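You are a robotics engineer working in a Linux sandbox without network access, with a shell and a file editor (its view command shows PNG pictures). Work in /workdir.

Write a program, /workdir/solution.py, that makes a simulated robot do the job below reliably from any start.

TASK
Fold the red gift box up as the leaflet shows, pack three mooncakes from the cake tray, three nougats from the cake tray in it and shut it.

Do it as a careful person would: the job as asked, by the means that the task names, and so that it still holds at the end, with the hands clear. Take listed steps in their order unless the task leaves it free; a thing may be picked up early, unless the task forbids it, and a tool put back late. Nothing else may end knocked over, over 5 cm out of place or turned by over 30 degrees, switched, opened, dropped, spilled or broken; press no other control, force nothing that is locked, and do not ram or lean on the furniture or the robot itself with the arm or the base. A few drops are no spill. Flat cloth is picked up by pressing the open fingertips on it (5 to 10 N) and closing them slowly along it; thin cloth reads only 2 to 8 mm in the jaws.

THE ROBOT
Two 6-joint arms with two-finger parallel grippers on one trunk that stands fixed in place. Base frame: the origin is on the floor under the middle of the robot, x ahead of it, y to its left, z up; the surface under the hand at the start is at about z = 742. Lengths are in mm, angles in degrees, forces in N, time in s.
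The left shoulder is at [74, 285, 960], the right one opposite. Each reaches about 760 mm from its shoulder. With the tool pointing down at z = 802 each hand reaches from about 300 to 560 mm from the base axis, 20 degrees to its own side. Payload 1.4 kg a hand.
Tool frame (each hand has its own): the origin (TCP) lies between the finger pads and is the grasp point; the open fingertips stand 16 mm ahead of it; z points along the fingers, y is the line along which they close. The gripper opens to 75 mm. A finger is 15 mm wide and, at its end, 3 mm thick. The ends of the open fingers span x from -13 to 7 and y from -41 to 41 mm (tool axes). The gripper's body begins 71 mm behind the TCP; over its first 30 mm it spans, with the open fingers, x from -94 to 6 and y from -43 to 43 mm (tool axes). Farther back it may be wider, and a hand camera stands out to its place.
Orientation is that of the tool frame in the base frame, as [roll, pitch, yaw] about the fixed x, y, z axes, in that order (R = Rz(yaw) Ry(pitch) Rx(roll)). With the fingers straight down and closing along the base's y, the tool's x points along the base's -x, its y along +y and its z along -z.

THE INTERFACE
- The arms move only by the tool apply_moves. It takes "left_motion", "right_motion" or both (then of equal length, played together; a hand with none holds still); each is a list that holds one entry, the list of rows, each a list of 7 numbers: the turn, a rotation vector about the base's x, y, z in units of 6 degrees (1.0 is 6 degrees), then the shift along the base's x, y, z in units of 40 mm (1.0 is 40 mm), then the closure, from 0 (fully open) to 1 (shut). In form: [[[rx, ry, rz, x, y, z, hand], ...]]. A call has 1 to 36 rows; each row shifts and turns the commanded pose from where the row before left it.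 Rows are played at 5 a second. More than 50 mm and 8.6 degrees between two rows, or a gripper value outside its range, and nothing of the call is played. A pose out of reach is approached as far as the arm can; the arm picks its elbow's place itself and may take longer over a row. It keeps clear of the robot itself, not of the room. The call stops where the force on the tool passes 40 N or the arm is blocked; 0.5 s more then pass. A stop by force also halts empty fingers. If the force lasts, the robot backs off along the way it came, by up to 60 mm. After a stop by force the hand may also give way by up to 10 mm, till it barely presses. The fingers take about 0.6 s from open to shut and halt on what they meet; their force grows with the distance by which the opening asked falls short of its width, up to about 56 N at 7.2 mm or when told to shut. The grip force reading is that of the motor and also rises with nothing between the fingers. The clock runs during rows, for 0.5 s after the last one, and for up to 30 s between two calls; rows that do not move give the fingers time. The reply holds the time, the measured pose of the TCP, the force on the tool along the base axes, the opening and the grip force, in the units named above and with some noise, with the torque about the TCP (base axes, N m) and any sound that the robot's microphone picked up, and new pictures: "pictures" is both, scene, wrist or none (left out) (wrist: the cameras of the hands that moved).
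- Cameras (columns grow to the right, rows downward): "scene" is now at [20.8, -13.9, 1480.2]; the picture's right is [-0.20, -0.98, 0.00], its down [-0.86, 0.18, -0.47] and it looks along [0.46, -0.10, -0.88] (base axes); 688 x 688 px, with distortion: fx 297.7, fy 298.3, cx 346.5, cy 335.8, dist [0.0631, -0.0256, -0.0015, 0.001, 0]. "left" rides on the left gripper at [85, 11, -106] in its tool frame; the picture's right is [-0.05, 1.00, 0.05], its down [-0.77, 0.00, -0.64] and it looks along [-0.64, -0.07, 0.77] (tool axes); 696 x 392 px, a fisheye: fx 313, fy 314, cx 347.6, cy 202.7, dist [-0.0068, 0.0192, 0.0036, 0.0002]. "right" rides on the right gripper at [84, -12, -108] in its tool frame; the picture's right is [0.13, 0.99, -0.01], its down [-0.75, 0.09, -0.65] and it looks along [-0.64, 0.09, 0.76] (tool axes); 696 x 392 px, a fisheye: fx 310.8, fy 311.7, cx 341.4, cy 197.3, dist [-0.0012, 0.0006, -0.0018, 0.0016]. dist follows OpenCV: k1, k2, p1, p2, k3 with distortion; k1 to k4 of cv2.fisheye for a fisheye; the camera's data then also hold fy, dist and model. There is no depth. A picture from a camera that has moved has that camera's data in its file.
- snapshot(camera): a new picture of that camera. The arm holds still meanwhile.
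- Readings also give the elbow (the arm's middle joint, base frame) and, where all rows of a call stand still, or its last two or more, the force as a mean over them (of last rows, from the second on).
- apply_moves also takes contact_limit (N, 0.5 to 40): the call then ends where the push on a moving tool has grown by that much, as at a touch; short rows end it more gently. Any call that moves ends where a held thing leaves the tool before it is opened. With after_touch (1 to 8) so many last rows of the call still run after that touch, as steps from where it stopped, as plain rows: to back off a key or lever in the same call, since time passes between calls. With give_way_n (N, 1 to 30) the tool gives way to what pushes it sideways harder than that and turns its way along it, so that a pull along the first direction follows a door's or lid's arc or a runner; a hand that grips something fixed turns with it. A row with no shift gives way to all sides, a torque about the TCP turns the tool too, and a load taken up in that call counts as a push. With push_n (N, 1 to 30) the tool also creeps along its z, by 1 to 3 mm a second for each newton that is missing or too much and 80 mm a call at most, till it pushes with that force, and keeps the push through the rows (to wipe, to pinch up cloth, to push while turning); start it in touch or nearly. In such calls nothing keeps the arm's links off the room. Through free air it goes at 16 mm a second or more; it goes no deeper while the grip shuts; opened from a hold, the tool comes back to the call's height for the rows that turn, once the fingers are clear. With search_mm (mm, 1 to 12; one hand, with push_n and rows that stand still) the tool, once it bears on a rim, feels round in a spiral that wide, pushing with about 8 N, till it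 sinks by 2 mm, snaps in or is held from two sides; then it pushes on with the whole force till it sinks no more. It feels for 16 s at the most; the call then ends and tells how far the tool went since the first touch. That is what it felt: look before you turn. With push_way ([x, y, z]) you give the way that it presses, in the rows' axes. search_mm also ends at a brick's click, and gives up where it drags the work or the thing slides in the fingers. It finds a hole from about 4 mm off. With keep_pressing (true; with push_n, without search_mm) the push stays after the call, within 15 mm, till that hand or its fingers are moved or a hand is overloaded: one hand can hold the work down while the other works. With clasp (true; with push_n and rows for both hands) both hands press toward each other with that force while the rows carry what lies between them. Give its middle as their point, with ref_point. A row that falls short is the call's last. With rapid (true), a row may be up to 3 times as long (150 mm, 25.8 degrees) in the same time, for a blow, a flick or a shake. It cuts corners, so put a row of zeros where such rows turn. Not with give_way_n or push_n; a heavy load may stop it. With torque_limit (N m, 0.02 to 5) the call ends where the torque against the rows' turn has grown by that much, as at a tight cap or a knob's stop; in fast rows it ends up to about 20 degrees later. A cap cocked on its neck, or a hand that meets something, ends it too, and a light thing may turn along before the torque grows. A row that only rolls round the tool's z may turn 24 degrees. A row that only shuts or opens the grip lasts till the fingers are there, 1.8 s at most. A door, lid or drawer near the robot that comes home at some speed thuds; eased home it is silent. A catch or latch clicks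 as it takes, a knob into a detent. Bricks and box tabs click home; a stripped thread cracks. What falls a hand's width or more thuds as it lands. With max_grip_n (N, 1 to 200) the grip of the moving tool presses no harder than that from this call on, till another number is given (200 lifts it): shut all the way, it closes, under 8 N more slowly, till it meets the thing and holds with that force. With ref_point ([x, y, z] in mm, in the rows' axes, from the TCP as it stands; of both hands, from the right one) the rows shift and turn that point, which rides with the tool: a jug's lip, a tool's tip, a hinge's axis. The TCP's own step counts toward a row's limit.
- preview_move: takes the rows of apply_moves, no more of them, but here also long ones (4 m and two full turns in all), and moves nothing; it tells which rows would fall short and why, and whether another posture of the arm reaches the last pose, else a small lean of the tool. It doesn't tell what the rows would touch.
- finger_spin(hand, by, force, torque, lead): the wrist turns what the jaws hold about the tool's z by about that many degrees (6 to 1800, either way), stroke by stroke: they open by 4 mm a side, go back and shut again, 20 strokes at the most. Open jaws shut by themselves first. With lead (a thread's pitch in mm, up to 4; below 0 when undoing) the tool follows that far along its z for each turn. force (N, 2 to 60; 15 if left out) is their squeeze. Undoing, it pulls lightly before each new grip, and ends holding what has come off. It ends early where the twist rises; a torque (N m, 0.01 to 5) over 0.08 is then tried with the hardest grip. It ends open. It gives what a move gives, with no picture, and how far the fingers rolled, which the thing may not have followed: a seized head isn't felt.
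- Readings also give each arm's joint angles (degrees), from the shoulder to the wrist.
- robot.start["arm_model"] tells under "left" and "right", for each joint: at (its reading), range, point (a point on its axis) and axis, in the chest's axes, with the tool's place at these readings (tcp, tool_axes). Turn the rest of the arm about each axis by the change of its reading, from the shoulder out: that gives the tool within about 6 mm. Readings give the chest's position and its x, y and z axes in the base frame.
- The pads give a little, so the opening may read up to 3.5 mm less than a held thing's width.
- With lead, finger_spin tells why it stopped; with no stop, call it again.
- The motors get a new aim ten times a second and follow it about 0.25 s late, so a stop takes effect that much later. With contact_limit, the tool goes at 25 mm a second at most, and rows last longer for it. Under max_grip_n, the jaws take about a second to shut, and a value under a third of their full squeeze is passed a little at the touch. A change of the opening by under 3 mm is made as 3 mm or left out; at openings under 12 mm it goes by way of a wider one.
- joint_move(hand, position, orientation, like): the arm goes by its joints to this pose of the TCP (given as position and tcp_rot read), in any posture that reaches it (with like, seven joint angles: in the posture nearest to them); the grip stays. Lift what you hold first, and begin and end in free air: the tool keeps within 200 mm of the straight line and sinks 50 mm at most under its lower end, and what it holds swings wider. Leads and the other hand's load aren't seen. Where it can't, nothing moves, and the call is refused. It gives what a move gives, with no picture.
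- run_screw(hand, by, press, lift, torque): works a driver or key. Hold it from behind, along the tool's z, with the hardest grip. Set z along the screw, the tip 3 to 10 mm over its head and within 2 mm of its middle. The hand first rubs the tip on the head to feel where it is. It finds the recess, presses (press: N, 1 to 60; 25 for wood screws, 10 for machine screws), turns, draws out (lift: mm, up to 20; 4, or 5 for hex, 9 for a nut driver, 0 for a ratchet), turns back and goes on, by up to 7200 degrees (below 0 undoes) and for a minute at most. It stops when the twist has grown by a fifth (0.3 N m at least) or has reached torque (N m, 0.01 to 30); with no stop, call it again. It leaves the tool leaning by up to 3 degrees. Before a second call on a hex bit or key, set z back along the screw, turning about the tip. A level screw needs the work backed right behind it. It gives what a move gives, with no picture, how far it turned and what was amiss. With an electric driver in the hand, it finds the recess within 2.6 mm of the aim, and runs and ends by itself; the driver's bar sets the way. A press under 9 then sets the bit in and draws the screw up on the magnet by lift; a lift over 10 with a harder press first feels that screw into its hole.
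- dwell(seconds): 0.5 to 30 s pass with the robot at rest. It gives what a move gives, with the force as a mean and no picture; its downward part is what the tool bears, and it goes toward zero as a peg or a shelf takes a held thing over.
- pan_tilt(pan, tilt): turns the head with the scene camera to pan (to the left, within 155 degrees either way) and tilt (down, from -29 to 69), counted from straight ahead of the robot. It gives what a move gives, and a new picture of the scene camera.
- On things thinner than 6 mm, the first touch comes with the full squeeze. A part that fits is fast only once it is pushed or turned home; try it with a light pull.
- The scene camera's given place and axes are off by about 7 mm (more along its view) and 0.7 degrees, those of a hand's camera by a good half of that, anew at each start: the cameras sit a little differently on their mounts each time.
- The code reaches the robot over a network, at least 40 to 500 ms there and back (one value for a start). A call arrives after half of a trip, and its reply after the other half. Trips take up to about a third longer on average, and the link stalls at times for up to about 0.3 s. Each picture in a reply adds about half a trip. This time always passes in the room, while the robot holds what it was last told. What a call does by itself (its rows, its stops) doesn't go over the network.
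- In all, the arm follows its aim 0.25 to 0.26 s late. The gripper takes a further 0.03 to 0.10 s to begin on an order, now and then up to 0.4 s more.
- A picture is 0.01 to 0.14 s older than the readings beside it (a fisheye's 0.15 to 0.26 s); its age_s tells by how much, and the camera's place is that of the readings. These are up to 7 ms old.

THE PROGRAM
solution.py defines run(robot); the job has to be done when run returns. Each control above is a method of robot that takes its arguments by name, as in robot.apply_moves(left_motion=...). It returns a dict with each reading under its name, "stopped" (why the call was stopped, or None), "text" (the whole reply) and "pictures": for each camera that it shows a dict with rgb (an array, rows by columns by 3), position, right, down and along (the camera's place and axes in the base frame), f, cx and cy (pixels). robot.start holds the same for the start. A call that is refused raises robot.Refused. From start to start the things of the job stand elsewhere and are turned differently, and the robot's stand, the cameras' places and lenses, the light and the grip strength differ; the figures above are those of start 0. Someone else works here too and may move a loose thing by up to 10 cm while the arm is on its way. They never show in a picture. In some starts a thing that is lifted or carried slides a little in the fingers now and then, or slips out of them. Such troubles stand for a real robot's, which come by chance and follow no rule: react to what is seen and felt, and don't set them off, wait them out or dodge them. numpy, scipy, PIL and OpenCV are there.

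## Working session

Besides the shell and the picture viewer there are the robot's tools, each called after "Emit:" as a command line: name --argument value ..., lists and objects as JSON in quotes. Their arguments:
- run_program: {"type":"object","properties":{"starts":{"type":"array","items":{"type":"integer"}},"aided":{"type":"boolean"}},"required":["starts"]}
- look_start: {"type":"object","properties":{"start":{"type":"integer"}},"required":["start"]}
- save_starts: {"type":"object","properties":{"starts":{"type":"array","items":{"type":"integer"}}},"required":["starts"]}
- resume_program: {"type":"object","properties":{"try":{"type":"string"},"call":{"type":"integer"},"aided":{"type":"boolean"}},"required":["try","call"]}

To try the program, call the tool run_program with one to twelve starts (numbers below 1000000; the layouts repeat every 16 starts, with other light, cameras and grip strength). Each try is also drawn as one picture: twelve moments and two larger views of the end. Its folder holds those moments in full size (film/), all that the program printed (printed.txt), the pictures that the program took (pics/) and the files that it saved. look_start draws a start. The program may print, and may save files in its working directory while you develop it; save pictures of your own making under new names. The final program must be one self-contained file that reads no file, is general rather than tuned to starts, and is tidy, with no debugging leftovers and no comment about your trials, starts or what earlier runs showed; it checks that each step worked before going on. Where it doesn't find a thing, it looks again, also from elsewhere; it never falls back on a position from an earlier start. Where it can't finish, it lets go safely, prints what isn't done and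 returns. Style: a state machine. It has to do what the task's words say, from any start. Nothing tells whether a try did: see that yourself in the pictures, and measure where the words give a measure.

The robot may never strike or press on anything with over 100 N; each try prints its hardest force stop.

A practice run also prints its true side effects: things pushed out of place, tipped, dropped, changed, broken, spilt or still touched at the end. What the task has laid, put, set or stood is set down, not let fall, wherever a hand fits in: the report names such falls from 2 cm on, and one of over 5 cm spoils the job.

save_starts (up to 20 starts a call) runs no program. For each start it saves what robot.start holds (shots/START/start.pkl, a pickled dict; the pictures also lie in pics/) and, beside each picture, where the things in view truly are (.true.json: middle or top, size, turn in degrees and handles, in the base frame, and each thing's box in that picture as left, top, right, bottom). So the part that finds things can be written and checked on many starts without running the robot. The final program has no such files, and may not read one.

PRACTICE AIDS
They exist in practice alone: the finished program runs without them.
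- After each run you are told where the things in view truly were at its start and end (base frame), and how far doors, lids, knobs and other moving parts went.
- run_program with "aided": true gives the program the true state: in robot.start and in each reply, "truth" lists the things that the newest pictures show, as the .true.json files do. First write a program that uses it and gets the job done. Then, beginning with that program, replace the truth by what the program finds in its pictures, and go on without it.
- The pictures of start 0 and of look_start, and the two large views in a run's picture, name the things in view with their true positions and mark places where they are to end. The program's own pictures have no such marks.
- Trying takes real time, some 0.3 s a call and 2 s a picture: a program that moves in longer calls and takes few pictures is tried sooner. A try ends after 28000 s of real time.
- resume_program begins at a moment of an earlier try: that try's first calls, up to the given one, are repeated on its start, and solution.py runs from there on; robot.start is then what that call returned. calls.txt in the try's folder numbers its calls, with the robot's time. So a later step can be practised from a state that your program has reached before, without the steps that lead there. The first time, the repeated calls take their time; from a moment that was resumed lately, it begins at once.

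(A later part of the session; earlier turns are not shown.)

```bash
cd /workdir; ls runs/002_start0 runs/002_start0/*/; cat runs/002_start0/calls.txt | cut -c1-300; head -c 7000 runs/002_start0/printed.txt
```

```text
runs/002_start0:
calls.txt
film
film.png
out.pkl
pics
printed.txt
solution.py

runs/002_start0/film/:
00_0s.png
01_0s.png
02_4s.png
03_4s.png
04_4s.png
05_9s.png
06_9s.png
07_15s.png
08_15s.png
09_15s.png
10_16s.png
11_16s.png

runs/002_start0/pics/:
000_left.json
000_left.png
000_right.json
000_right.png
000_scene.json
000_scene.png
001_left.json
001_left.png
001_right.json
001_right.png
001_scene.json
001_scene.png
002_left.json
002_left.png
002_scene.json
002_scene.png
003_left.json
003_left.png
004_left.json
004_left.png
005_left.json
005_left.png
007_left.json
007_left.png
1 4.2 s apply_moves
2 9.2 s apply_moves
3 11.0 s apply_moves
4 13.0 s apply_moves
5 15.1 s apply_moves
6 16.3 s apply_moves
['Refused', 'start']
{'left': ([200, 560, 1000], array([[-0.5      , -0.8660254,  0.       ],
       [-0.8660254,  0.5      ,  0.       ],
       [ 0.       ,  0.       , -1.       ]])), 'right': ([250, -500, 1000], array([[-0.76604444,  0.64278761,  0.        ],
       [ 0.64278761,  0.76604444,  0.        ],
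       [ 0.        ,  0.        , -1.        ]]))}
time_s: 4.2
left_position: [198.8, 560.7, 1000.4]
left_tcp_rot: [179.9, 0.2, -120.0]
left_contact_force: [-1.9, -2.3, -1.6]
left_mean force: [-1.93, -2.19, -1.44]
left_torque: [0.01, -0.02, 0.03]
left_gripper_width: 75.0
left_grasp_force: 0.0
left_joint angles: [-61.7, 14.8, 0.0, 83.0, 82.0, 90.0, -1.7]
left_elbow: [101.9, 377.0, 1215.0]
right_position: [252.1, -499.3, 998.3]
right_tcp_rot: [179.8, 0.2, 140.0]
right_contact_force: [-0.9, 1.5, 0.1]
right_mean force: [-1.74, 1.89, -1.36]
right_torque: [0.0, 0.01, 0.01]
right_gripper_width: 75.0
right_grasp_force: 0.0
right_joint angles: [-45.3, 10.5, 0.0, 88.9, 80.4, 89.8, -5.4]
right_elbow: [107.8, -348.1, 1219.9]
left joints allow a turn about the tool's z of: [120.0, -120.0]
right joints allow a turn about the tool's z of: [130.0, -120.0]
chest position: [0.2, -0.1, 960.0]
chest axes: [[1.0, 0.0, 0.0], [0.0, 1.0, 0.0], [0.0, 0.0, 1.0]]
head pan, tilt: [-11.7, 61.9]
{'name': 'red gift box', 'centre': [425.0, 126.0, 744.0], 'size': [203.0, 173.0, 3.0], 'yaw': -20.0, 'tilt': 0, 'foot_top_z': [742.0, 745.0]}
{'name': 'mooncake', 'centre': [471.0, -344.0, 756.0], 'size': [44.0, 44.0, 19.0], 'yaw': 10.0, 'tilt': 0, 'foot_top_z': [747.0, 766.0]}
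{'name': 'red gift box inside', 'top': [425.0, 128.0, 745.0], 'size': [176.0, 136.0], 'yaw': -20.0}
{'name': 'mooncake', 'centre': [358.0, -272.0, 756.0], 'size': [44.0, 44.0, 19.0], 'yaw': 133.0, 'tilt': 0, 'foot_top_z': [747.0, 766.0]}
{'name': 'mooncake', 'centre': [450.0, -170.0, 756.0], 'size': [44.0, 44.0, 19.0], 'yaw': 145.0, 'tilt': 0, 'foot_top_z': [747.0, 766.0]}
{'name': 'nougat', 'centre': [388.0, -363.0, 756.0], 'size': [44.0, 44.0, 19.0], 'yaw': 123.0, 'tilt': 0, 'foot_top_z': [747.0, 766.0]}
{'name': 'nougat', 'centre': [361.0, -186.0, 756.0], 'size': [44.0, 44.0, 19.0], 'yaw': -17.0, 'tilt': 0, 'foot_top_z': [747.0, 766.0]}
{'name': 'nougat', 'centre': [459.0, -262.0, 756.0], 'size': [44.0, 44.0, 19.0], 'yaw': 31.0, 'tilt': 0, 'foot_top_z': [747.0, 766.0]}
{'name': 'red gift box left lid wing', 'centre': [393.0, 378.0, 744.0], 'handles': [[382.0, 395.0, 744.0]], 'moves': 'turns', 'axis': [0.35, 0.94, 0.0], 'pivot': [411.0, 368.0, 744.0], 'now': 0.0, 'shut_open': [90.0, 0.0]}
{'name': 'cake tray', 'centre': [414.0, -260.0, 749.0], 'size': [203.0, 254.0, 13.0], 'yaw': -167.0, 'tilt': 0, 'foot_top_z': [742.0, 755.0]}
{'name': 'red gift box left back ear', 'centre': [344.0, 276.0, 744.0], 'handles': [[362.0, 294.0, 744.0]], 'moves': 'turns', 'axis': [0.94, -0.35, 0.0], 'pivot': [333.0, 249.0, 744.0], 'now': 0.0, 'shut_open': [90.0, 0.0]}
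{'name': 'red gift box lid flap', 'centre': [538.0, 431.0, 744.0], 'handles': [[543.0, 444.0, 744.0]], 'moves': 'turns', 'axis': [0.94, -0.35, 0.0], 'pivot': [530.0, 410.0, 744.0], 'now': -0.0, 'shut_open': [90.0, 0.0]}
{'left': ([600, 130, 900], array([[-0.70710678,  0.        ,  0.70710678],
       [ 0.        ,  1.        ,  0.        ],
       [-0.70710678,  0.        , -0.70710678]]))}
time_s: 9.2
left_position: [598.8, 126.8, 900.4]
left_tcp_rot: [-179.9, 44.9, 179.7]
left_contact_force: [0.1, -0.8, -0.4]
left_mean force: [1.08, -0.65, 0.27]
left_torque: [-0.01, 0.02, -0.01]
left_gripper_width: 75.0
left_grasp_force: 0.1
left_joint angles: [20.9, 39.8, 0.0, 77.6, 19.6, 104.3, 14.9]
left_elbow: [237.0, 233.0, 1163.1]
right_position: [252.1, -499.4, 998.3]
right_tcp_rot: [179.8, 0.2, 140.0]
right_contact_force: [-1.1, 2.0, -0.7]
right_mean force: [-1.52, 1.26, -0.8]
right_torque: [-0.01, 0.0, -0.02]
right_gripper_width: 75.0
right_grasp_force: 0.1
right_joint angles: [-45.3, 10.5, 0.0, 88.9, 80.4, 89.8, -5.4]
right_elbow: [107.8, -348.1, 1219.9]
left joints allow a turn about the tool's z of: [130.0, -100.0]
chest position: [0.2, -0.1, 960.0]
chest axes: [[1.0, 0.0, 0.0], [0.0, 1.0, 0.0], [0.0, 0.0, 1.0]]
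head pan, tilt: [-11.7, 61.9]
{'left': ([620, 190, 940], array([[-0.57357644,  0.        ,  0.81915204],
       [ 0.        ,  1.        ,  0.        ],
       [-0.81915204,  0.        , -0.57357644]]))}
time_s: 11.0
left_position: [621.7, 193.4, 936.5]
left_tcp_rot: [-179.7, 54.8, -179.3]
left_contact_force: [4.1, -1.3, -0.1]
left_mean force: [4.78, -1.06, 0.14]
left_torque: [0.02, 0.03, 0.05]
left_gripper_width: 75.0
left_grasp_force: 0.0
left_joint angles: [13.4, 32.5, 0.0, 87.7, 5.8, 101.2, 8.2]
left_elbow: [216.9, 263.2, 1182.9]
right_position: [252.1, -499.3, 998.3]
right_tcp_rot: [179.8, 0.2, 140.0]
right_contact_force: [-2.0, 1.0, -1.0]
right_mean force: [-1.12, 1.56, -0.81]
right_torque: [0.01, -0.01, 0.01]
right_gripper_width: 75.0
right_grasp_force: 0.0
right_joint angles: [-45.3, 10.5, 0.0, 88.9, 80.4, 89.8, -5.4]
right_elbow: [107.8, -348.1, 1219.9]
left joints allow a turn about the tool's z of: [120.0, -110.0]
chest position: [0.2, -0.1, 960.0]
chest axes: [[1.0, 0.0, 0.0], [0.0, 1.0, 0.0], [0.0, 0.0, 1.0]]
head pan, tilt: [-11.7, 61.9]
{'left': ([620, 60, 940], array([[-0.57357644,  0.        ,  0.81915204],
       [ 0.        ,  1.        ,  0.        ],
       [-0.81915204,  0.        , -0.57357644]]))}
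time_s: 13.0
left_position: [619.5, 58.5, 944.4]
left_tcp_rot: [179.9, 55.5, 179.7]
left_contact_force: [4.4, -2.6, 1.1]
left_mean force: [-3.62, 1.52, -0.29]
left_torque: [0.04, 0.07, 0.08]
left_gripper_width: 75.0
left_grasp_force: 0.0
left_joint angles: [28.3, 43.0, 0.0, 68.2, 16.8, 112.9, 16.8]
left_elbow: [235.8, 204.9, 1152.9]
right_position: [252.1, -499.3, 998.3]
right_tcp_rot: [179.8, 0.2, 140.0]
right_contact_force: [-0.9, 1.3, -0.5]
right_mean force: [-1.45, 1.3, -0.91]
right_torque: [-0.02, -0.01, -0.04]
right_gripper_width: 75.0
right_grasp_force: 0.1
right_joint angles: [-45.3, 10.5, 0.0, 88.9, 80.4, 89.8, -5.4]
right_elbow: [107.8, -348.1, 1219.9]
left joints allow a turn about the tool's z of: [130.0, -100.0]
chest position: [0.2, -0.1, 960.0]
chest axes: [[1.0, 0.0, 0.0], [0.0, 1.0, 0.0], [0.0, 0.0, 1.0]]
head pan, tilt: [-11.7, 61.9]
{'left': ([450, 130, 950], array([[-0.96592583,  0.        , -0.25881905],
       [ 0.        ,  1.        ,  0.        ],
       [ 0.25881905,  0.        , -0.96592583]]))}
time_s: 15.1
left_position: [528.9, 100.8, 947.6]
left_tcp_rot: [-179.9, 17.3, 179.8]
left_contact_force: [-1.1, -0.5, 1.5]
left_torque: [0.01, -0.03, 0.01]
left_gripper_width: 75.0
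left_grasp_force: 0.1
left_joint angles: [23.3, 62.2, 0.0, 16.4, 85.4, 96.6, 22.1]
left_elbow: [293.1, 199.9, 1083.0]
left hand out of reach, approached as far as the arm can: row 7 (row 7: joint 4 at its end (1 is at the shoulder); short by 15.0 mm and 7.0 degrees)
right_position: [252.1, -499.3, 998.3]
right_tcp_rot: [179.8, 0.2, 140.0]
right_contact_force: [-2.
```

View /workdir/runs/002_start0/film.png

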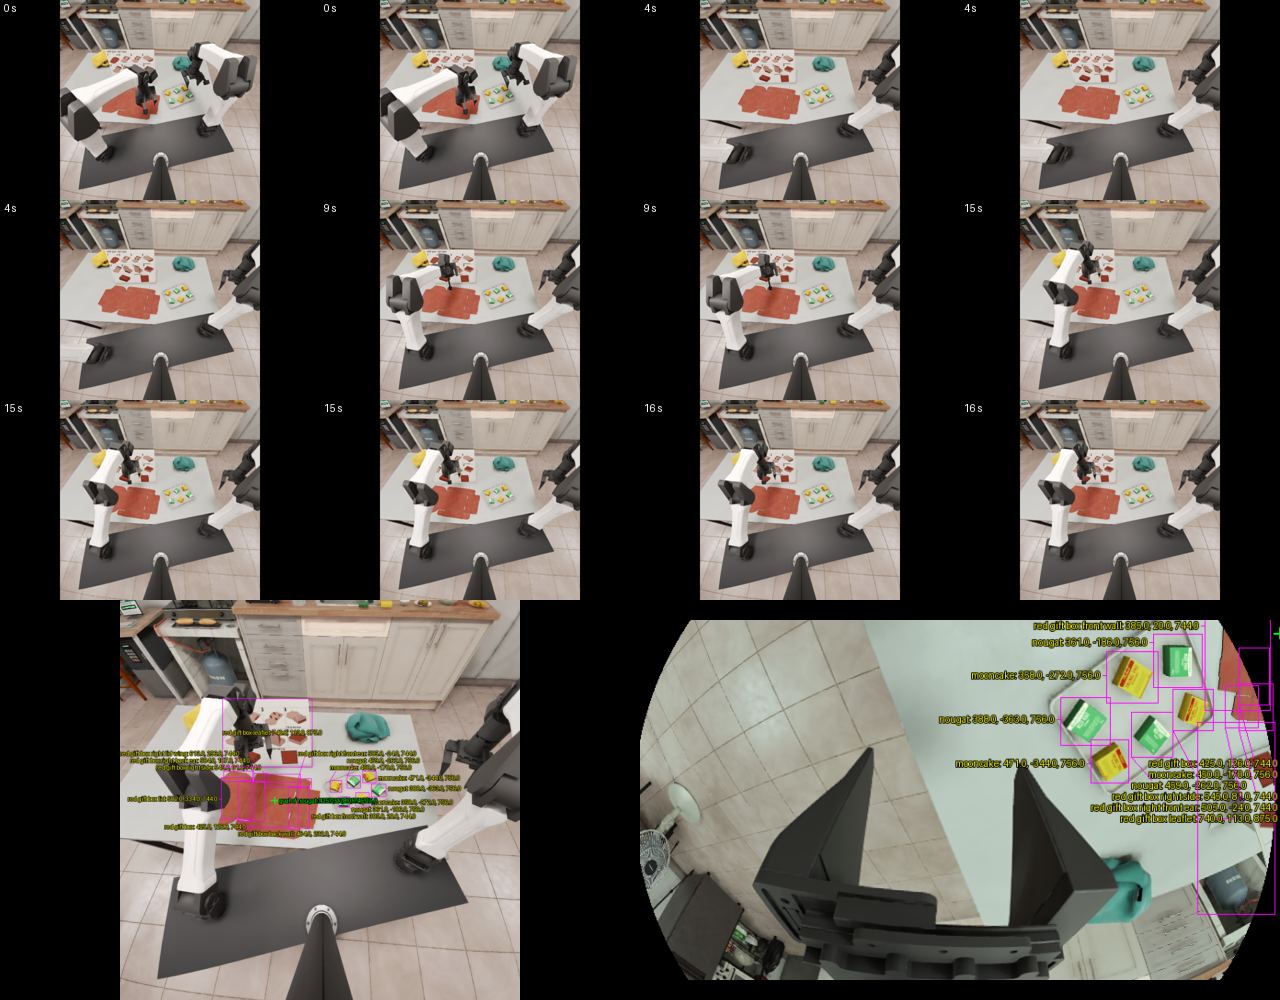

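```bash
cd /workdir; python3 -c "
from PIL import Image
W=Image.new('RGB',(1392,784+600))
for i,n in enumerate(['002','003','004','005']):
    W.paste(Image.open(f'runs/002_start0/pics/{n}_left.png').rotate(180),((i%2)*696,(i//2)*392))
W.paste(Image.open('runs/002_start0/pics/001_scene.png').crop((140,160,340,310)).resize((800,600),Image.LANCZOS),(0,784))
W.paste(Image.open('runs/002_start0/pics/001_scene.png').crop((120,280,360,430)).resize((592,370),Image.LANCZOS),(800,784))
W.save('tmp/a.png')
"
```

```text
(no output)
```

View /workdir/tmp/a.png

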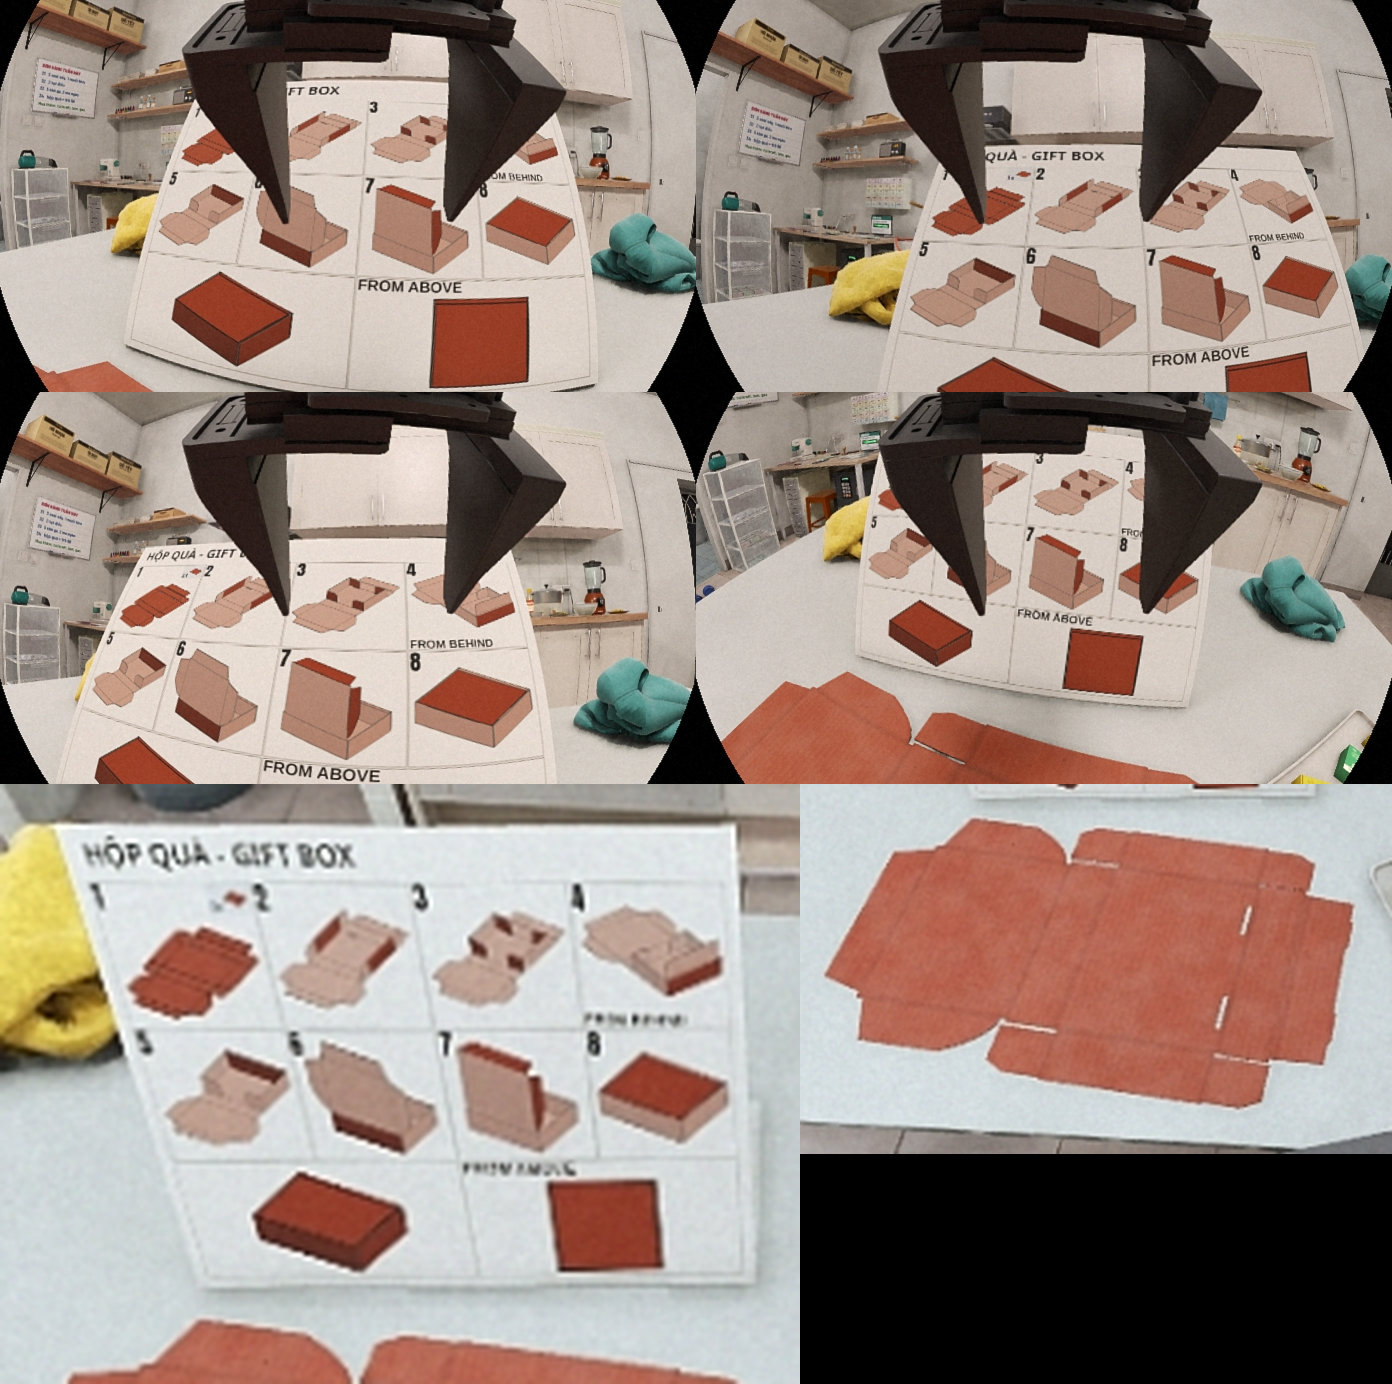

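```bash
cd /workdir; python3 -c "
from PIL import Image
a=Image.open(f'runs/002_start0/pics/002_left.png').rotate(180).crop((130,90,600,392))
a.resize((a.width*3,a.height*3),Image.LANCZOS).save('tmp/a.png')
"
```

```text
(no output)
```

View /workdir/tmp/a.png

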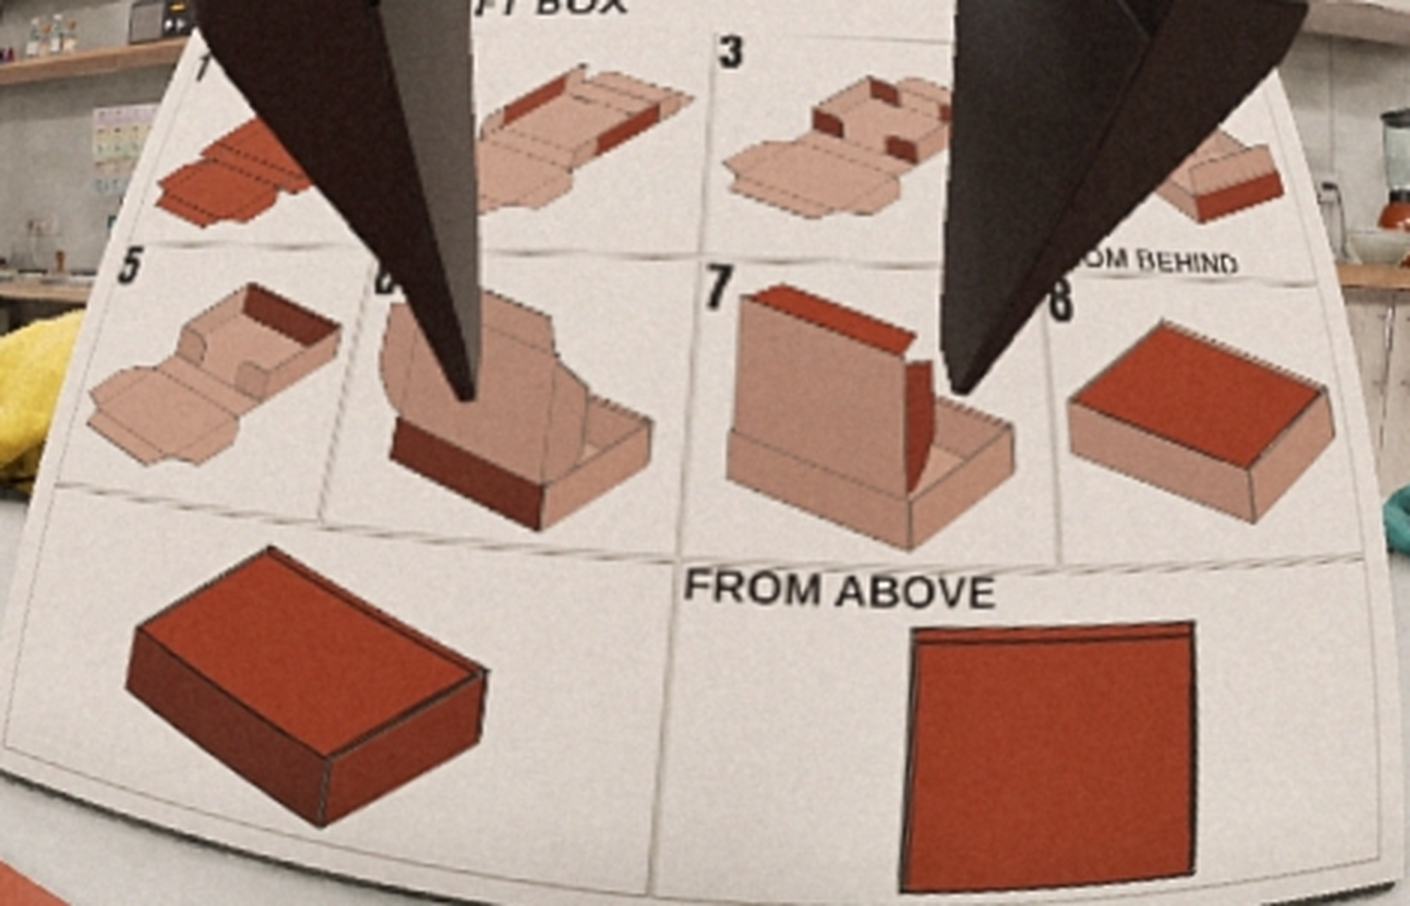

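```bash
cd /workdir; mkdir -p dev
cat > dev/lib0.py <<'EOF'
import numpy as np, pickle, json, cv2
from scipy.spatial.transform import Rotation as Rot
def rot(axis,deg):
    a=np.array({'x':[1,0,0],'y':[0,1,0],'z':[0,0,1]}[axis] if isinstance(axis,str) else axis,float)
    return Rot.from_rotvec(a/np.linalg.norm(a)*np.radians(deg)).as_matrix()
DOWN=np.diag([-1,1,-1.])
def RR(yaw=0,pitch=0,roll=0):
    return rot('z',yaw)@rot('y',-pitch)@rot('x',roll)@DOWN
SIDE={'left':1,'right':-1}
LIM=np.array([[-148,173],[-88,118],[14,175],[-88,88],[2,178],[-118,118.]])
def ik(h,p,R):
    s=SIDE[h]; W=np.array(p)-44*R[:,0]-166.5*R[:,2]-[60,300*s,960]
    az=np.arctan2(W[1],W[0]); r=np.array([np.cos(az),np.sin(az),0]); n=np.array([-r[1],r[0],0])
    z=R[:,2]; lat=np.arcsin(np.clip(z@n,-1,1)); sm=np.arctan2(z@r,z[2])%(2*np.pi)
    a=np.hypot(W[0],W[1])-20-74*np.sin(sm); b=W[2]-74*np.cos(sm); d=np.hypot(a,b)
    c=(d*d-264**2-252.2**2)/(2*264*252.2)
    if c>1: return None
    e=np.arccos(c); j2=np.arctan2(a,b)-np.arctan2(252.2*np.sin(e),264+252.2*np.cos(e))
    j4=e+np.radians(13.77); j5=sm-j2-j4
    x0=r*np.cos(sm)-np.array([0,0,1])*np.sin(sm)
    j7=np.arctan2(np.cross(x0,R[:,0])@z,x0@R[:,0])
    return np.degrees([-s*az,j2,j4,j5,np.pi/2+s*lat,-s*j7])
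def margin(h,p,R):
    q=ik(h,p,R)
    return -99 if q is None else min((q-LIM[:,0]).min(),(LIM[:,1]-q).min())
class Bot:
    def __init__(s, robot):
        s.r=robot; s.last=robot.start; s.log=[('start',None,robot.start)]; s.f=open('log.txt','w')
        s.grip={h:float(np.clip(1-s.last[h+'_gripper_width']/75,0,1)) for h in SIDE}
        s.cmd={h:s.pose(h) for h in SIDE}; s.T={}; s.upd()
    def upd(s):
        for t in s.last.get('truth',[]) or []:
            s.T[t['name'].replace('red gift box ','')]=dict(t,t=s.last['time_s'])
    def say(s,*a): print(*a,file=s.f,flush=True)
    def pose(s,h):
        return np.array(s.last[h+'_position']), Rot.from_euler('xyz',s.last[h+'_tcp_rot'],degrees=True).as_matrix()
    def rec(s,tag,r,hands=SIDE):
        s.last={**s.last,'truth':[],**r}; s.upd(); s.log.append((tag,dict(s.cmd),r))
        s.say('#',len(s.log)-1,tag,'t',r.get('time_s'),'STOP '+str(r['stopped']) if r.get('stopped') else '')
        for h in hands:
            p,R=s.pose(h)
            s.say('  ',h[0],p,'err',np.round(p-s.cmd[h][0],1),np.round(Rot.from_matrix(R@s.cmd[h][1].T).as_rotvec(degrees=True),1),'F',r.get(h+'_mean force',r.get(h+'_contact_force')),'w',r.get(h+'_gripper_width'),r.get(h+'_grasp_force'))
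        for l in r['text'].split('\n'):
            if not l.startswith(('time_s','left_','right_','chest','head pan','left joints allow','right joints allow')): s.say('   !',l)
        if r.get('truth'):
            s.say('   T',{t['name'].replace('red gift box ',''):t['now'] for t in r['truth'] if t.get('now')},[(t['centre'],t['yaw'],t['tilt']) for t in r['truth'] if t['name']=='red gift box'])
        return r
    def path(s,tag='',pictures=None,step=35,turn=7,hold=1,opts={},**T):
        """T: hand -> list of (p,R[,grip]) of equal length"""
        rows={h:[] for h in T}; m=len(next(iter(T.values())))
        for i in range(m):
            n=1; D={}
            for h in T:
                p,R=T[h][i][:2]; g=T[h][i][2] if len(T[h][i])>2 else s.grip[h]
                if margin(h,p,R)<0: s.say('   UNREACH',h,np.round(p),ik(h,p,R))
                p0,R0=s.cmd[h]; d=np.array(p)-p0; w=Rot.from_matrix(R@R0.T).as_rotvec(degrees=True)
                n=max(n,int(np.ceil(np.linalg.norm(d)/step)),int(np.ceil(np.linalg.norm(w)/turn))); D[h]=(d,w,g)
                s.cmd[h]=(np.array(p,float),R); s.grip[h]=g
            for h,(d,w,g) in D.items(): rows[h]+=[[float(x) for x in list(w/n/6)+list(d/n/40)+[g]]]*n
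        for h in T: rows[h]+=[[0]*6+[s.grip[h]]]*hold
        N=len(rows[h])
        for k in range(0,N,36):
            kw={h+'_motion':[rows[h][k:k+36]] for h in T}
            if pictures and k+36>=N: kw['pictures']=pictures
            r=s.rec(tag,s.r.apply_moves(**kw,**opts),T)
            if r['stopped'] or 'out of reach' in r['text']:
                for h in T: s.cmd[h]=s.pose(h)
                break
        return r
    def go(s,tag='',**k):
        for h in SIDE:
            if h in k: k[h]=[k[h]]
        return s.path(tag,**k)
    def snap(s,c,tag='snap'):
        return s.rec(tag,s.r.snapshot(camera=c),[])
    def save(s): pickle.dump(s.log,open('out.pkl','wb'))
    def frame(s):
        t=s.T['red gift box']; c=np.array(t['centre']); c[2]=t['foot_top_z'][0]; R=rot('z',t['yaw'])
        return (lambda x,y,z: c+R@np.array([x,y,z],float)),R
def tip(p,R,y=0,g=None):
    o=(np.array(p)-R@np.array([0,y,16.]),R)
    return o if g is None else o+(g,)
def run(robot):
    b=Bot(robot)
    try: main(b)
    finally: b.save()
EOF
python3 -c "
import sys; sys.path.insert(0,'dev')
from lib0 import *
L=pickle.load(open('runs/002_start0/out.pkl','rb'))
for r in L[:4]:
  for h in SIDE:
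    print(np.round(ik(h,r[h+'_position'],Rot.from_euler('xyz',r[h+'_tcp_rot'],degrees=True).as_matrix()),1),r[h+'_joint angles'])
print(L[0].keys())
"
```

```text
[-61.7  14.8  83.   81.9  90.1  -1.7] [-61.7, 14.8, 0.0, 83.0, 82.0, 90.0, -1.7]
[-45.3  10.6  88.8  80.5  89.8  -5.3] [-45.3, 10.5, 0.0, 88.9, 80.4, 89.8, -5.4]
[ 20.9  39.7  77.7  19.5 104.3  14.9] [20.9, 39.8, 0.0, 77.6, 19.6, 104.3, 14.9]
[-45.4  10.6  88.8  80.5  89.8  -5.4] [-45.3, 10.5, 0.0, 88.9, 80.4, 89.8, -5.4]
[ 13.4  32.4  87.7   5.9 101.2   8.2] [13.4, 32.5, 0.0, 87.7, 5.8, 101.2, 8.2]
[-45.3  10.6  88.8  80.5  89.8  -5.3] [-45.3, 10.5, 0.0, 88.9, 80.4, 89.8, -5.4]
[ 28.3  42.9  68.4  16.7 112.9  16.8] [28.3, 43.0, 0.0, 68.2, 16.8, 112.9, 16.8]
[-45.3  10.6  88.8  80.5  89.8  -5.3] [-45.3, 10.5, 0.0, 88.9, 80.4, 89.8, -5.4]
dict_keys(['stopped', 'text', 'time_s', 'left_position', 'left_tcp_rot', 'left_contact_force', 'left_mean force', 'left_torque', 'left_gripper_width', 'left_grasp_force', 'left_joint angles', 'left_elbow', 'right_position', 'right_tcp_rot', 'right_contact_force', 'right_mean force', 'right_torque', 'right_gripper_width', 'right_grasp_force', 'right_joint angles', 'right_elbow', "left joints allow a turn about the tool's z of", "right joints allow a turn about the tool's z of", 'chest position', 'chest axes', 'head pan, tilt', 'truth', 'pictures'])
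```

```bash
cd /workdir; cat > dev/e1.py <<'EOF'
def main(b):
    b.go(right=([300,-330,950],RR(0)),left=([300,150,980],RR(-60,20)))
    b.go(left=([330,20,1010],RR(-90,50)))
    for yaw in [0,45,90,135]:
        b.go(right=([330,-130,870],RR(yaw)))
        b.snap('left','hand%d'%yaw)
    b.go(right=([330,-130,870],RR(90),1),hold=5,pictures='wrist');b.snap('left','hand90c')
    b.go(right=([330,-130,870],RR(90),.5),hold=5,pictures='wrist');b.snap('left','hand90h')
    b.go(right=([330,-130,870],RR(-60),0),hold=5);b.snap('left','hand-60')
    b.go(right=([300,-330,950],RR(0)),left=([300,150,950],RR(-30,0)))
    P,R=b.frame()
    for (x,y,z,yaw,pitch) in [(0,0,180,-20,-10),(0,-100,130,-20,-10),(0,130,150,-20,-5),(0,260,130,0,0),(-100,-100,100,-20,-20),(-100,130,100,-20,-20),(-80,280,100,0,-15),(-60,-100,80,-110,-15),(-40,0,80,70,0),(120,-80,80,-20,20),(120,130,80,-20,20),(-50,-80,40,-20,-15)]:
        b.go('blank',left=(P(x,y,z),RR(yaw,pitch)),hold=2,pictures='wrist')
    b.go(left=([200,560,1000],RR(60)))
    for (x,y,z,yaw,pitch) in [(-50,-100,150,30,-10),(-50,-150,80,70,-20),(50,-150,80,0,0),(-100,0,100,70,10)]:
        b.go('blank',right=(P(x,y,z),RR(yaw,pitch)),hold=2,pictures='wrist')
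EOF
cat dev/lib0.py dev/e1.py > solution.py
```

```text
(no output)
```

Emit:
run_program --starts '[0]' --aided true

```text
start 0: the program ran to its end; ended at 80 s after 34 calls; force stops 0; side effects: none; picture: runs/003_start0/film.png
truly, at the start (base frame, mm): red gift box middle [425.0, 126.0, 744.0], turned -20.0 degrees; mooncake middle [471.0, -344.0, 756.0], turned 10.0 degrees; red gift box inside top [425.0, 128.0, 745.0], turned -20.0 degrees; mooncake middle [358.0, -272.0, 756.0], turned 133.0 degrees; mooncake middle [450.0, -170.0, 756.0], turned 145.0 degrees; nougat middle [388.0, -363.0, 756.0], turned 123.0 degrees; nougat middle [361.0, -186.0, 756.0], turned -17.0 degrees; nougat middle [459.0, -262.0, 756.0], turned 31.0 degrees; red gift box left front ear middle [265.0, 66.0, 744.0], turned to -0.0 degrees (shut 90.0, open 0.0); cake tray middle [414.0, -260.0, 749.0], turned -167.0 degrees; red gift box wall top middle [375.0, -8.0, 744.0], turned to -0.0 degrees (shut 90.0, open 0.0); red gift box inner wall middle [364.0, -35.0, 744.0], turned to -0.0 degrees (shut 90.0, open 0.0); red gift box front wall middle [385.0, 20.0, 744.0], turned to -0.0 degrees (shut 90.0, open 0.0); red gift box left side middle [305.0, 171.0, 744.0], turned to 0.0 degrees (shut 90.0, open 0.0); red gift box right front ear middle [505.0, -24.0, 744.0], turned to 0.0 degrees (shut 90.0, open 0.0); red gift box left back ear middle [344.0, 276.0, 744.0], turned to 0.0 degrees (shut 90.0, open 0.0)
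truly, at the end (base frame, mm): red gift box middle [425.0, 126.0, 744.0], turned -20.0 degrees; mooncake middle [471.0, -344.0, 756.0], turned 10.0 degrees; red gift box inside top [425.0, 128.0, 745.0], turned -20.0 degrees; mooncake middle [358.0, -272.0, 756.0], turned 133.0 degrees; mooncake middle [450.0, -170.0, 756.0], turned 145.0 degrees; nougat middle [388.0, -363.0, 756.0], turned 123.0 degrees; nougat middle [361.0, -186.0, 756.0], turned -17.0 degrees; nougat middle [459.0, -262.0, 756.0], turned 31.0 degrees; red gift box left side middle [305.0, 171.0, 744.0], turned to 0.0 degrees (shut 90.0, open 0.0); red gift box left front ear middle [265.0, 66.0, 744.0], turned to -0.0 degrees (shut 90.0, open 0.0); red gift box front wall middle [385.0, 20.0, 744.0], turned to -0.0 degrees (shut 90.0, open 0.0); red gift box wall top middle [375.0, -8.0, 744.0], turned to -0.0 degrees (shut 90.0, open 0.0); red gift box inner wall middle [364.0, -35.0, 744.0], turned to -0.0 degrees (shut 90.0, open 0.0); red gift box left back ear middle [344.0, 276.0, 744.0], turned to 0.0 degrees (shut 90.0, open 0.0); red gift box back wall middle [464.0, 232.0, 744.0], turned to -0.0 degrees (shut 90.0, open 0.0); red gift box right side middle [545.0, 81.0, 744.0], turned to 0.0 degrees (shut 90.0, open 0.0)
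truly, parts that move: red gift box left front ear turns from 90 (shut) to 0 (open) degrees: -0 at the start, -0 to -0 on the way, -0 at the end; red gift box wall top turns from 90 (shut) to 0 (open) degrees: -0 at the start, -0 to -0 on the way, -0 at the end; red gift box inner wall turns from 90 (shut) to 0 (open) degrees: -0 at the start, -0 to -0 on the way, -0 at the end; red gift box front wall turns from 90 (shut) to 0 (open) degrees: -0 at the start, -0 to -0 on the way, -0 at the end; red gift box left side turns from 90 (shut) to 0 (open) degrees: 0 at the start, 0 to 0 on the way, 0 at the end; red gift box right front ear turns from 90 (shut) to 0 (open) degrees: 0 at the start, 0 to 0 on the way, 0 at the end; red gift box left back ear turns from 90 (shut) to 0 (open) degrees: 0 at the start, 0 to 0 on the way, 0 at the end; red gift box back wall turns from 90 (shut) to 0 (open) degrees: -0 at the start, -0 to -0 on the way, -0 at the end
```

```bash
cd /workdir; cat runs/003*/log.txt | grep -v "  T {}" | cut -c1-200; ls runs/003*/pics/*.png | xargs -n1 basename | tr '\n' ' '
```

```text
# 1  t 2.6 
   r [ 299.7 -329.   950.7] err [-0.3  1.   0.7] [ 0.1 -0.  -0. ] F [2.3, 1.5, 1.0] w 75.0 0.0
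   l [298.6 151.4 980. ] err [-1.4  1.4  0. ] [ 0.4 -0.1  0.4] F [1.6, -0.6, 1.0] w 75.0 0.1
# 2  t 4.9 
   l [ 328.4   20.2 1009.6] err [-1.6  0.2 -0.4] [0.2 0.2 0.1] F [-1.9, 0.8, -0.5] w 75.0 0.0
# 3  t 7.2 
   r [ 332.3 -128.5  870.6] err [2.3 1.5 0.6] [ 0.5 -0.1  0.3] F [-2.4, -1.9, -0.9] w 75.0 0.0
# 4 hand0 t None 
   ! taken
# 5  t 9.7 
   r [ 330.4 -129.8  870.1] err [0.4 0.2 0.1] [ 0.   0.3 -0.1] F [2.0, 0.6, 0.8] w 75.0 0.1
# 6 hand45 t None 
   ! taken
# 7  t 12.3 
   r [ 330.5 -128.9  869.9] err [ 0.5  1.1 -0.1] [-0.1  0.4 -0.1] F [2.1, 1.3, -0.1] w 75.0 0.0
# 8 hand90 t None 
   ! taken
# 9  t 14.8 
   r [ 329.3 -129.4  870.2] err [-0.7  0.6  0.2] [ 0.1  0.1 -0.2] F [2.0, 1.4, -0.3] w 75.0 0.1
# 10 hand135 t None 
   ! taken
# 11  t 18.1 
   r [ 330.6 -128.7  870.4] err [0.6 1.3 0.4] [ 0.2 -0.1  0.3] F [-3.03, -2.03, -0.31] w 0.0 42.9
# 12 hand90c t None 
   ! taken
# 13  t 20.6 
   r [ 330.5 -128.7  870.5] err [0.5 1.3 0.5] [ 0.2 -0.1 -0. ] F [-2.03, -1.37, -0.34] w 38.1 0.1
# 14 hand90h t None 
   ! taken
# 15  t 27.1 
   r [ 329.7 -129.2  870.3] err [-0.3  0.8  0.3] [-0.1  0.   0.1] F [0.33, 0.56, -0.21] w 75.0 0.0
# 16 hand-60 t None 
   ! taken
# 17  t 30.4 
   r [ 301.6 -328.4  948.8] err [ 1.6  1.6 -1.2] [-0.2  0.  -0.4] F [0.3, 1.0, -1.6] w 75.0 0.1
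   l [299.7 148.1 950.1] err [-0.3 -1.9  0.1] [-0.3 -0.2 -0.3] F [-2.8, 0.6, -1.8] w 75.0 0.1
   UNREACH left [425. 126. 922.] [24.65662099 57.00853607 35.91434786 97.0447705  89.1922494   4.58618055]
# 18 blank t 31.9 
   l [405.  129.  924.2] err [-20.    3.    2.2] [-0.6 -1.5 -1.8] F [-3.4, 1.4, -1.1] w 75.0 0.0
   ! left hand out of reach, approached as far as the arm can: row 4 (row 4: joint 4 at its end (1 is at the shoulder); short by 19.0 mm and 2.0 degrees)
   UNREACH left [391.  32. 872.] [36.28271153 63.24200612 35.42474328 90.93977626 87.20933887 16.04816709]
# 19 blank t 33.5 
   l [392.3  48.2 880.6] err [ 1.5 16.2  8.6] [-0.2 -0.7 -0.3] F [-4.2, 4.3, -1.2] w 75.0 0.0
   ! left hand out of reach, approached as far as the arm can: row 4 (row 4: joint 4 at its end (1 is at the shoulder); short by 18.0 mm and 1.0 degrees)
# 20 blank t 36.0 
   l [470.3 251.4 892.3] err [0.8 3.2 0.3] [-0.1  0.   0.5] F [-7.25, 1.43, -1.07] w 75.0 0.1
# 21 blank t 38.0 
   l [516.6 372.5 873.1] err [2.7 2.2 1.1] [ 0.1 -0.3  0.2] F [-6.31, -0.63, -0.92] w 75.0 0.1
# 22 blank t 41.4 
   l [297.   67.5 841.6] err [ 0.2  1.3 -0.4] [-0.2 -0.1  0.3] F [-3.65, 2.6, 0.57] w 75.0 0.0
# 23 blank t 43.9 
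   l [375.7 284.9 841.8] err [ 0.2  2.5 -0.2] [-0.2 -0.1  0.7] F [-4.08, 0.94, 0.63] w 75.0 0.0
# 24 blank t 46.1 
   l [447.4 419.2 843. ] err [1.8 2.7 1. ] [ 0.1 -0.1  0.2] F [-4.47, -0.24, 0.67] w 75.0 0.0
# 25 blank t 50.5 
   l [334.3  57.5 823.2] err [-0.1  4.9  1.2] [0.1 0.3 0.4] F [-0.82, -0.04, 0.19] w 75.0 0.0
# 26 blank t 56.9 
   l [385.6 143.9 822.6] err [-1.8  4.2  0.6] [ 0.2 -0.1 -0.2] F [3.21, -1.69, -1.04] w 75.0 0.1
# 27 blank t 60.9 
   l [510.6  13.7 823.6] err [0.2 3.9 1.6] [-0.2  0.1  0.1] F [-5.37, 3.82, -0.07] w 75.0 0.0
# 28 blank t 63.2 
   l [580.8 212.8 822.1] err [-1.4  5.7  0.1] [-0.  -0.1  0.2] F [-5.34, 1.01, 0.22] w 75.0 0.1
# 29 blank t 66.0 
   l [352.5  71.9 782.6] err [1.8 4.  0.6] [-0.2 -0.2 -0.2] F [-0.78, 0.1, 0.89] w 75.0 0.0
# 30  t 70.2 
   l [199.1 565.4 998.1] err [-0.9  5.4 -1.9] [ 0.2 -0.1  0.1] F [-1.7, -3.0, -1.9] w 75.0 0.0
   UNREACH right [344.  49. 892.] None
# 31 blank t 73.1 
   r [351.1   7.9 897.4] err [  7.3 -41.2   5.4] [ 3.2 -4.3 -4. ] F [-6.5, -6.4, -2.8] w 75.0 0.1
   ! right hand out of reach, approached as far as the arm can: row 11 (row 11: joint 4 at its end (1 is at the shoulder); short by 18.0 mm and 2.0 degrees)
   UNREACH right [327.   2. 822.] [ 52.71905133  70.21988945  37.19470959  91.74980982  95.83129068
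 -16.2956962 ]
# 32 blank t 74.2 
   r [345.9   7.4 883.8] err [19.2  5.3 61.8] [ 11.   -8.5 -37.9] F [3.3, 1.4, 0.4] w 75.0 0.0
   ! right hand out of reach, approached as far as the arm can: row 2 (row 2: joint 4 at its end (1 is at the shoulder); short by 11.0 mm and 7.0 degrees)
# 33 blank t 76.4 
   r [410.8 -40.5 823.9] err [-9.9 -8.4  1.9] [-1.3  3.5  0.2] F [-1.53, -1.26, 0.34] w 75.0 0.0
   UNREACH right [331. 160. 842.] None
# 34 blank t 79.3 
   r [336.5 119.5 839.1] err [  5.5 -40.7  -2.9] [ -3.8   1.6 -12.1] F [-2.6, -2.0, 0.4] w 75.0 0.0
   ! right hand out of reach, approached as far as the arm can: row 10 (row 10: the arm can't take that pose from this posture; short by 18.0 mm and 6.0 degrees)
000_left.png 000_right.png 000_scene.png 005_left.png 007_left.png 010_left.png 012_left.png 013_right.png 015_left.png 016_right.png 017_left.png 020_left.png 022_left.png 023_left.png 025_left.png 026_left.png 027_left.png 029_left.png 030_left.png 031_left.png 033_left.png 035_left.png 036_left.png 038_left.png 041_right.png 042_right.png 043_right.png 045_right.png 
```

```bash
cd /workdir; cat > dev/v.py <<'EOF'
import pickle,glob,sys,numpy as np,cv2
from PIL import Image,ImageDraw
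def load(n):
    d=sorted(glob.glob(f'/workdir/runs/{int(n):03d}_*'))[0]; return pickle.load(open(d+'/out.pkl','rb'))
def pics(L):
    return [(i,tag,c,p) for i,(tag,cmd,r) in enumerate(L) for c,p in (r.get('pictures') or {}).items()]
def project(c,X):
    X=np.asarray(X,float); d=X-c['position']; x=d@c['right']; y=d@c['down']; z=d@c['along']; k=c['dist']
    if c['model']=='fisheye':
        r=np.hypot(x,y)+1e-9; t=np.arctan2(r,z); t2=t*t; s=t*(1+t2*(k[0]+t2*(k[1]+t2*(k[2]+t2*k[3]))))/r; u,v=x*s,y*s
    else:
        x=x/z;y=y/z;r2=x*x+y*y;s=1+r2*(k[0]+r2*(k[1]+r2*k[4])); u=x*s+2*k[2]*x*y+k[3]*(r2+2*x*x); v=y*s+k[2]*(r2+2*y*y)+2*k[3]*x*y
    return np.stack([c['cx']+c['f']*u,c['cy']+c['fy']*v],-1)
def warp(c,o,ex,ey,w,h):
    X=np.array(o)+np.arange(w)[None,:,None]*np.array(ex)+np.arange(h)[:,None,None]*np.array(ey)
    m=project(c,X).astype(np.float32); return cv2.remap(c['rgb'],m[...,0],m[...,1],cv2.INTER_CUBIC)
def sheet(ims,cols,fn='/workdir/tmp/a.png',labels=None):
    ims=[Image.fromarray(np.ascontiguousarray(i)) if isinstance(i,np.ndarray) else i for i in ims]
    w=max(i.width for i in ims);h=max(i.height for i in ims);W=Image.new('RGB',(w*cols,h*(-(-len(ims)//cols))))
    for k,i in enumerate(ims):
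        W.paste(i,((k%cols)*w,(k//cols)*h))
        if labels:
            d=ImageDraw.Draw(W); xy=((k%cols)*w+2,(k//cols)*h+2); d.rectangle(d.textbbox(xy,labels[k],font_size=14),fill='black'); d.text(xy,labels[k],fill='yellow',font_size=14)
    W.save(fn)
EOF
python3 -c "
import sys; sys.path.insert(0,'dev')
from v import *
L=load(3); P=[p for p in pics(L) if p[1].startswith('hand')]
g=lambda a:(255*(a/255.)**.55).astype(np.uint8)
sheet([cv2.resize(g(p[3]['rgb'][::-1,::-1][150:,200:520]),None,fx=1.5,fy=1.5,interpolation=cv2.INTER_CUBIC) for p in P],3,labels=[p[1] for p in P])
"
```

```text
(no output)
```

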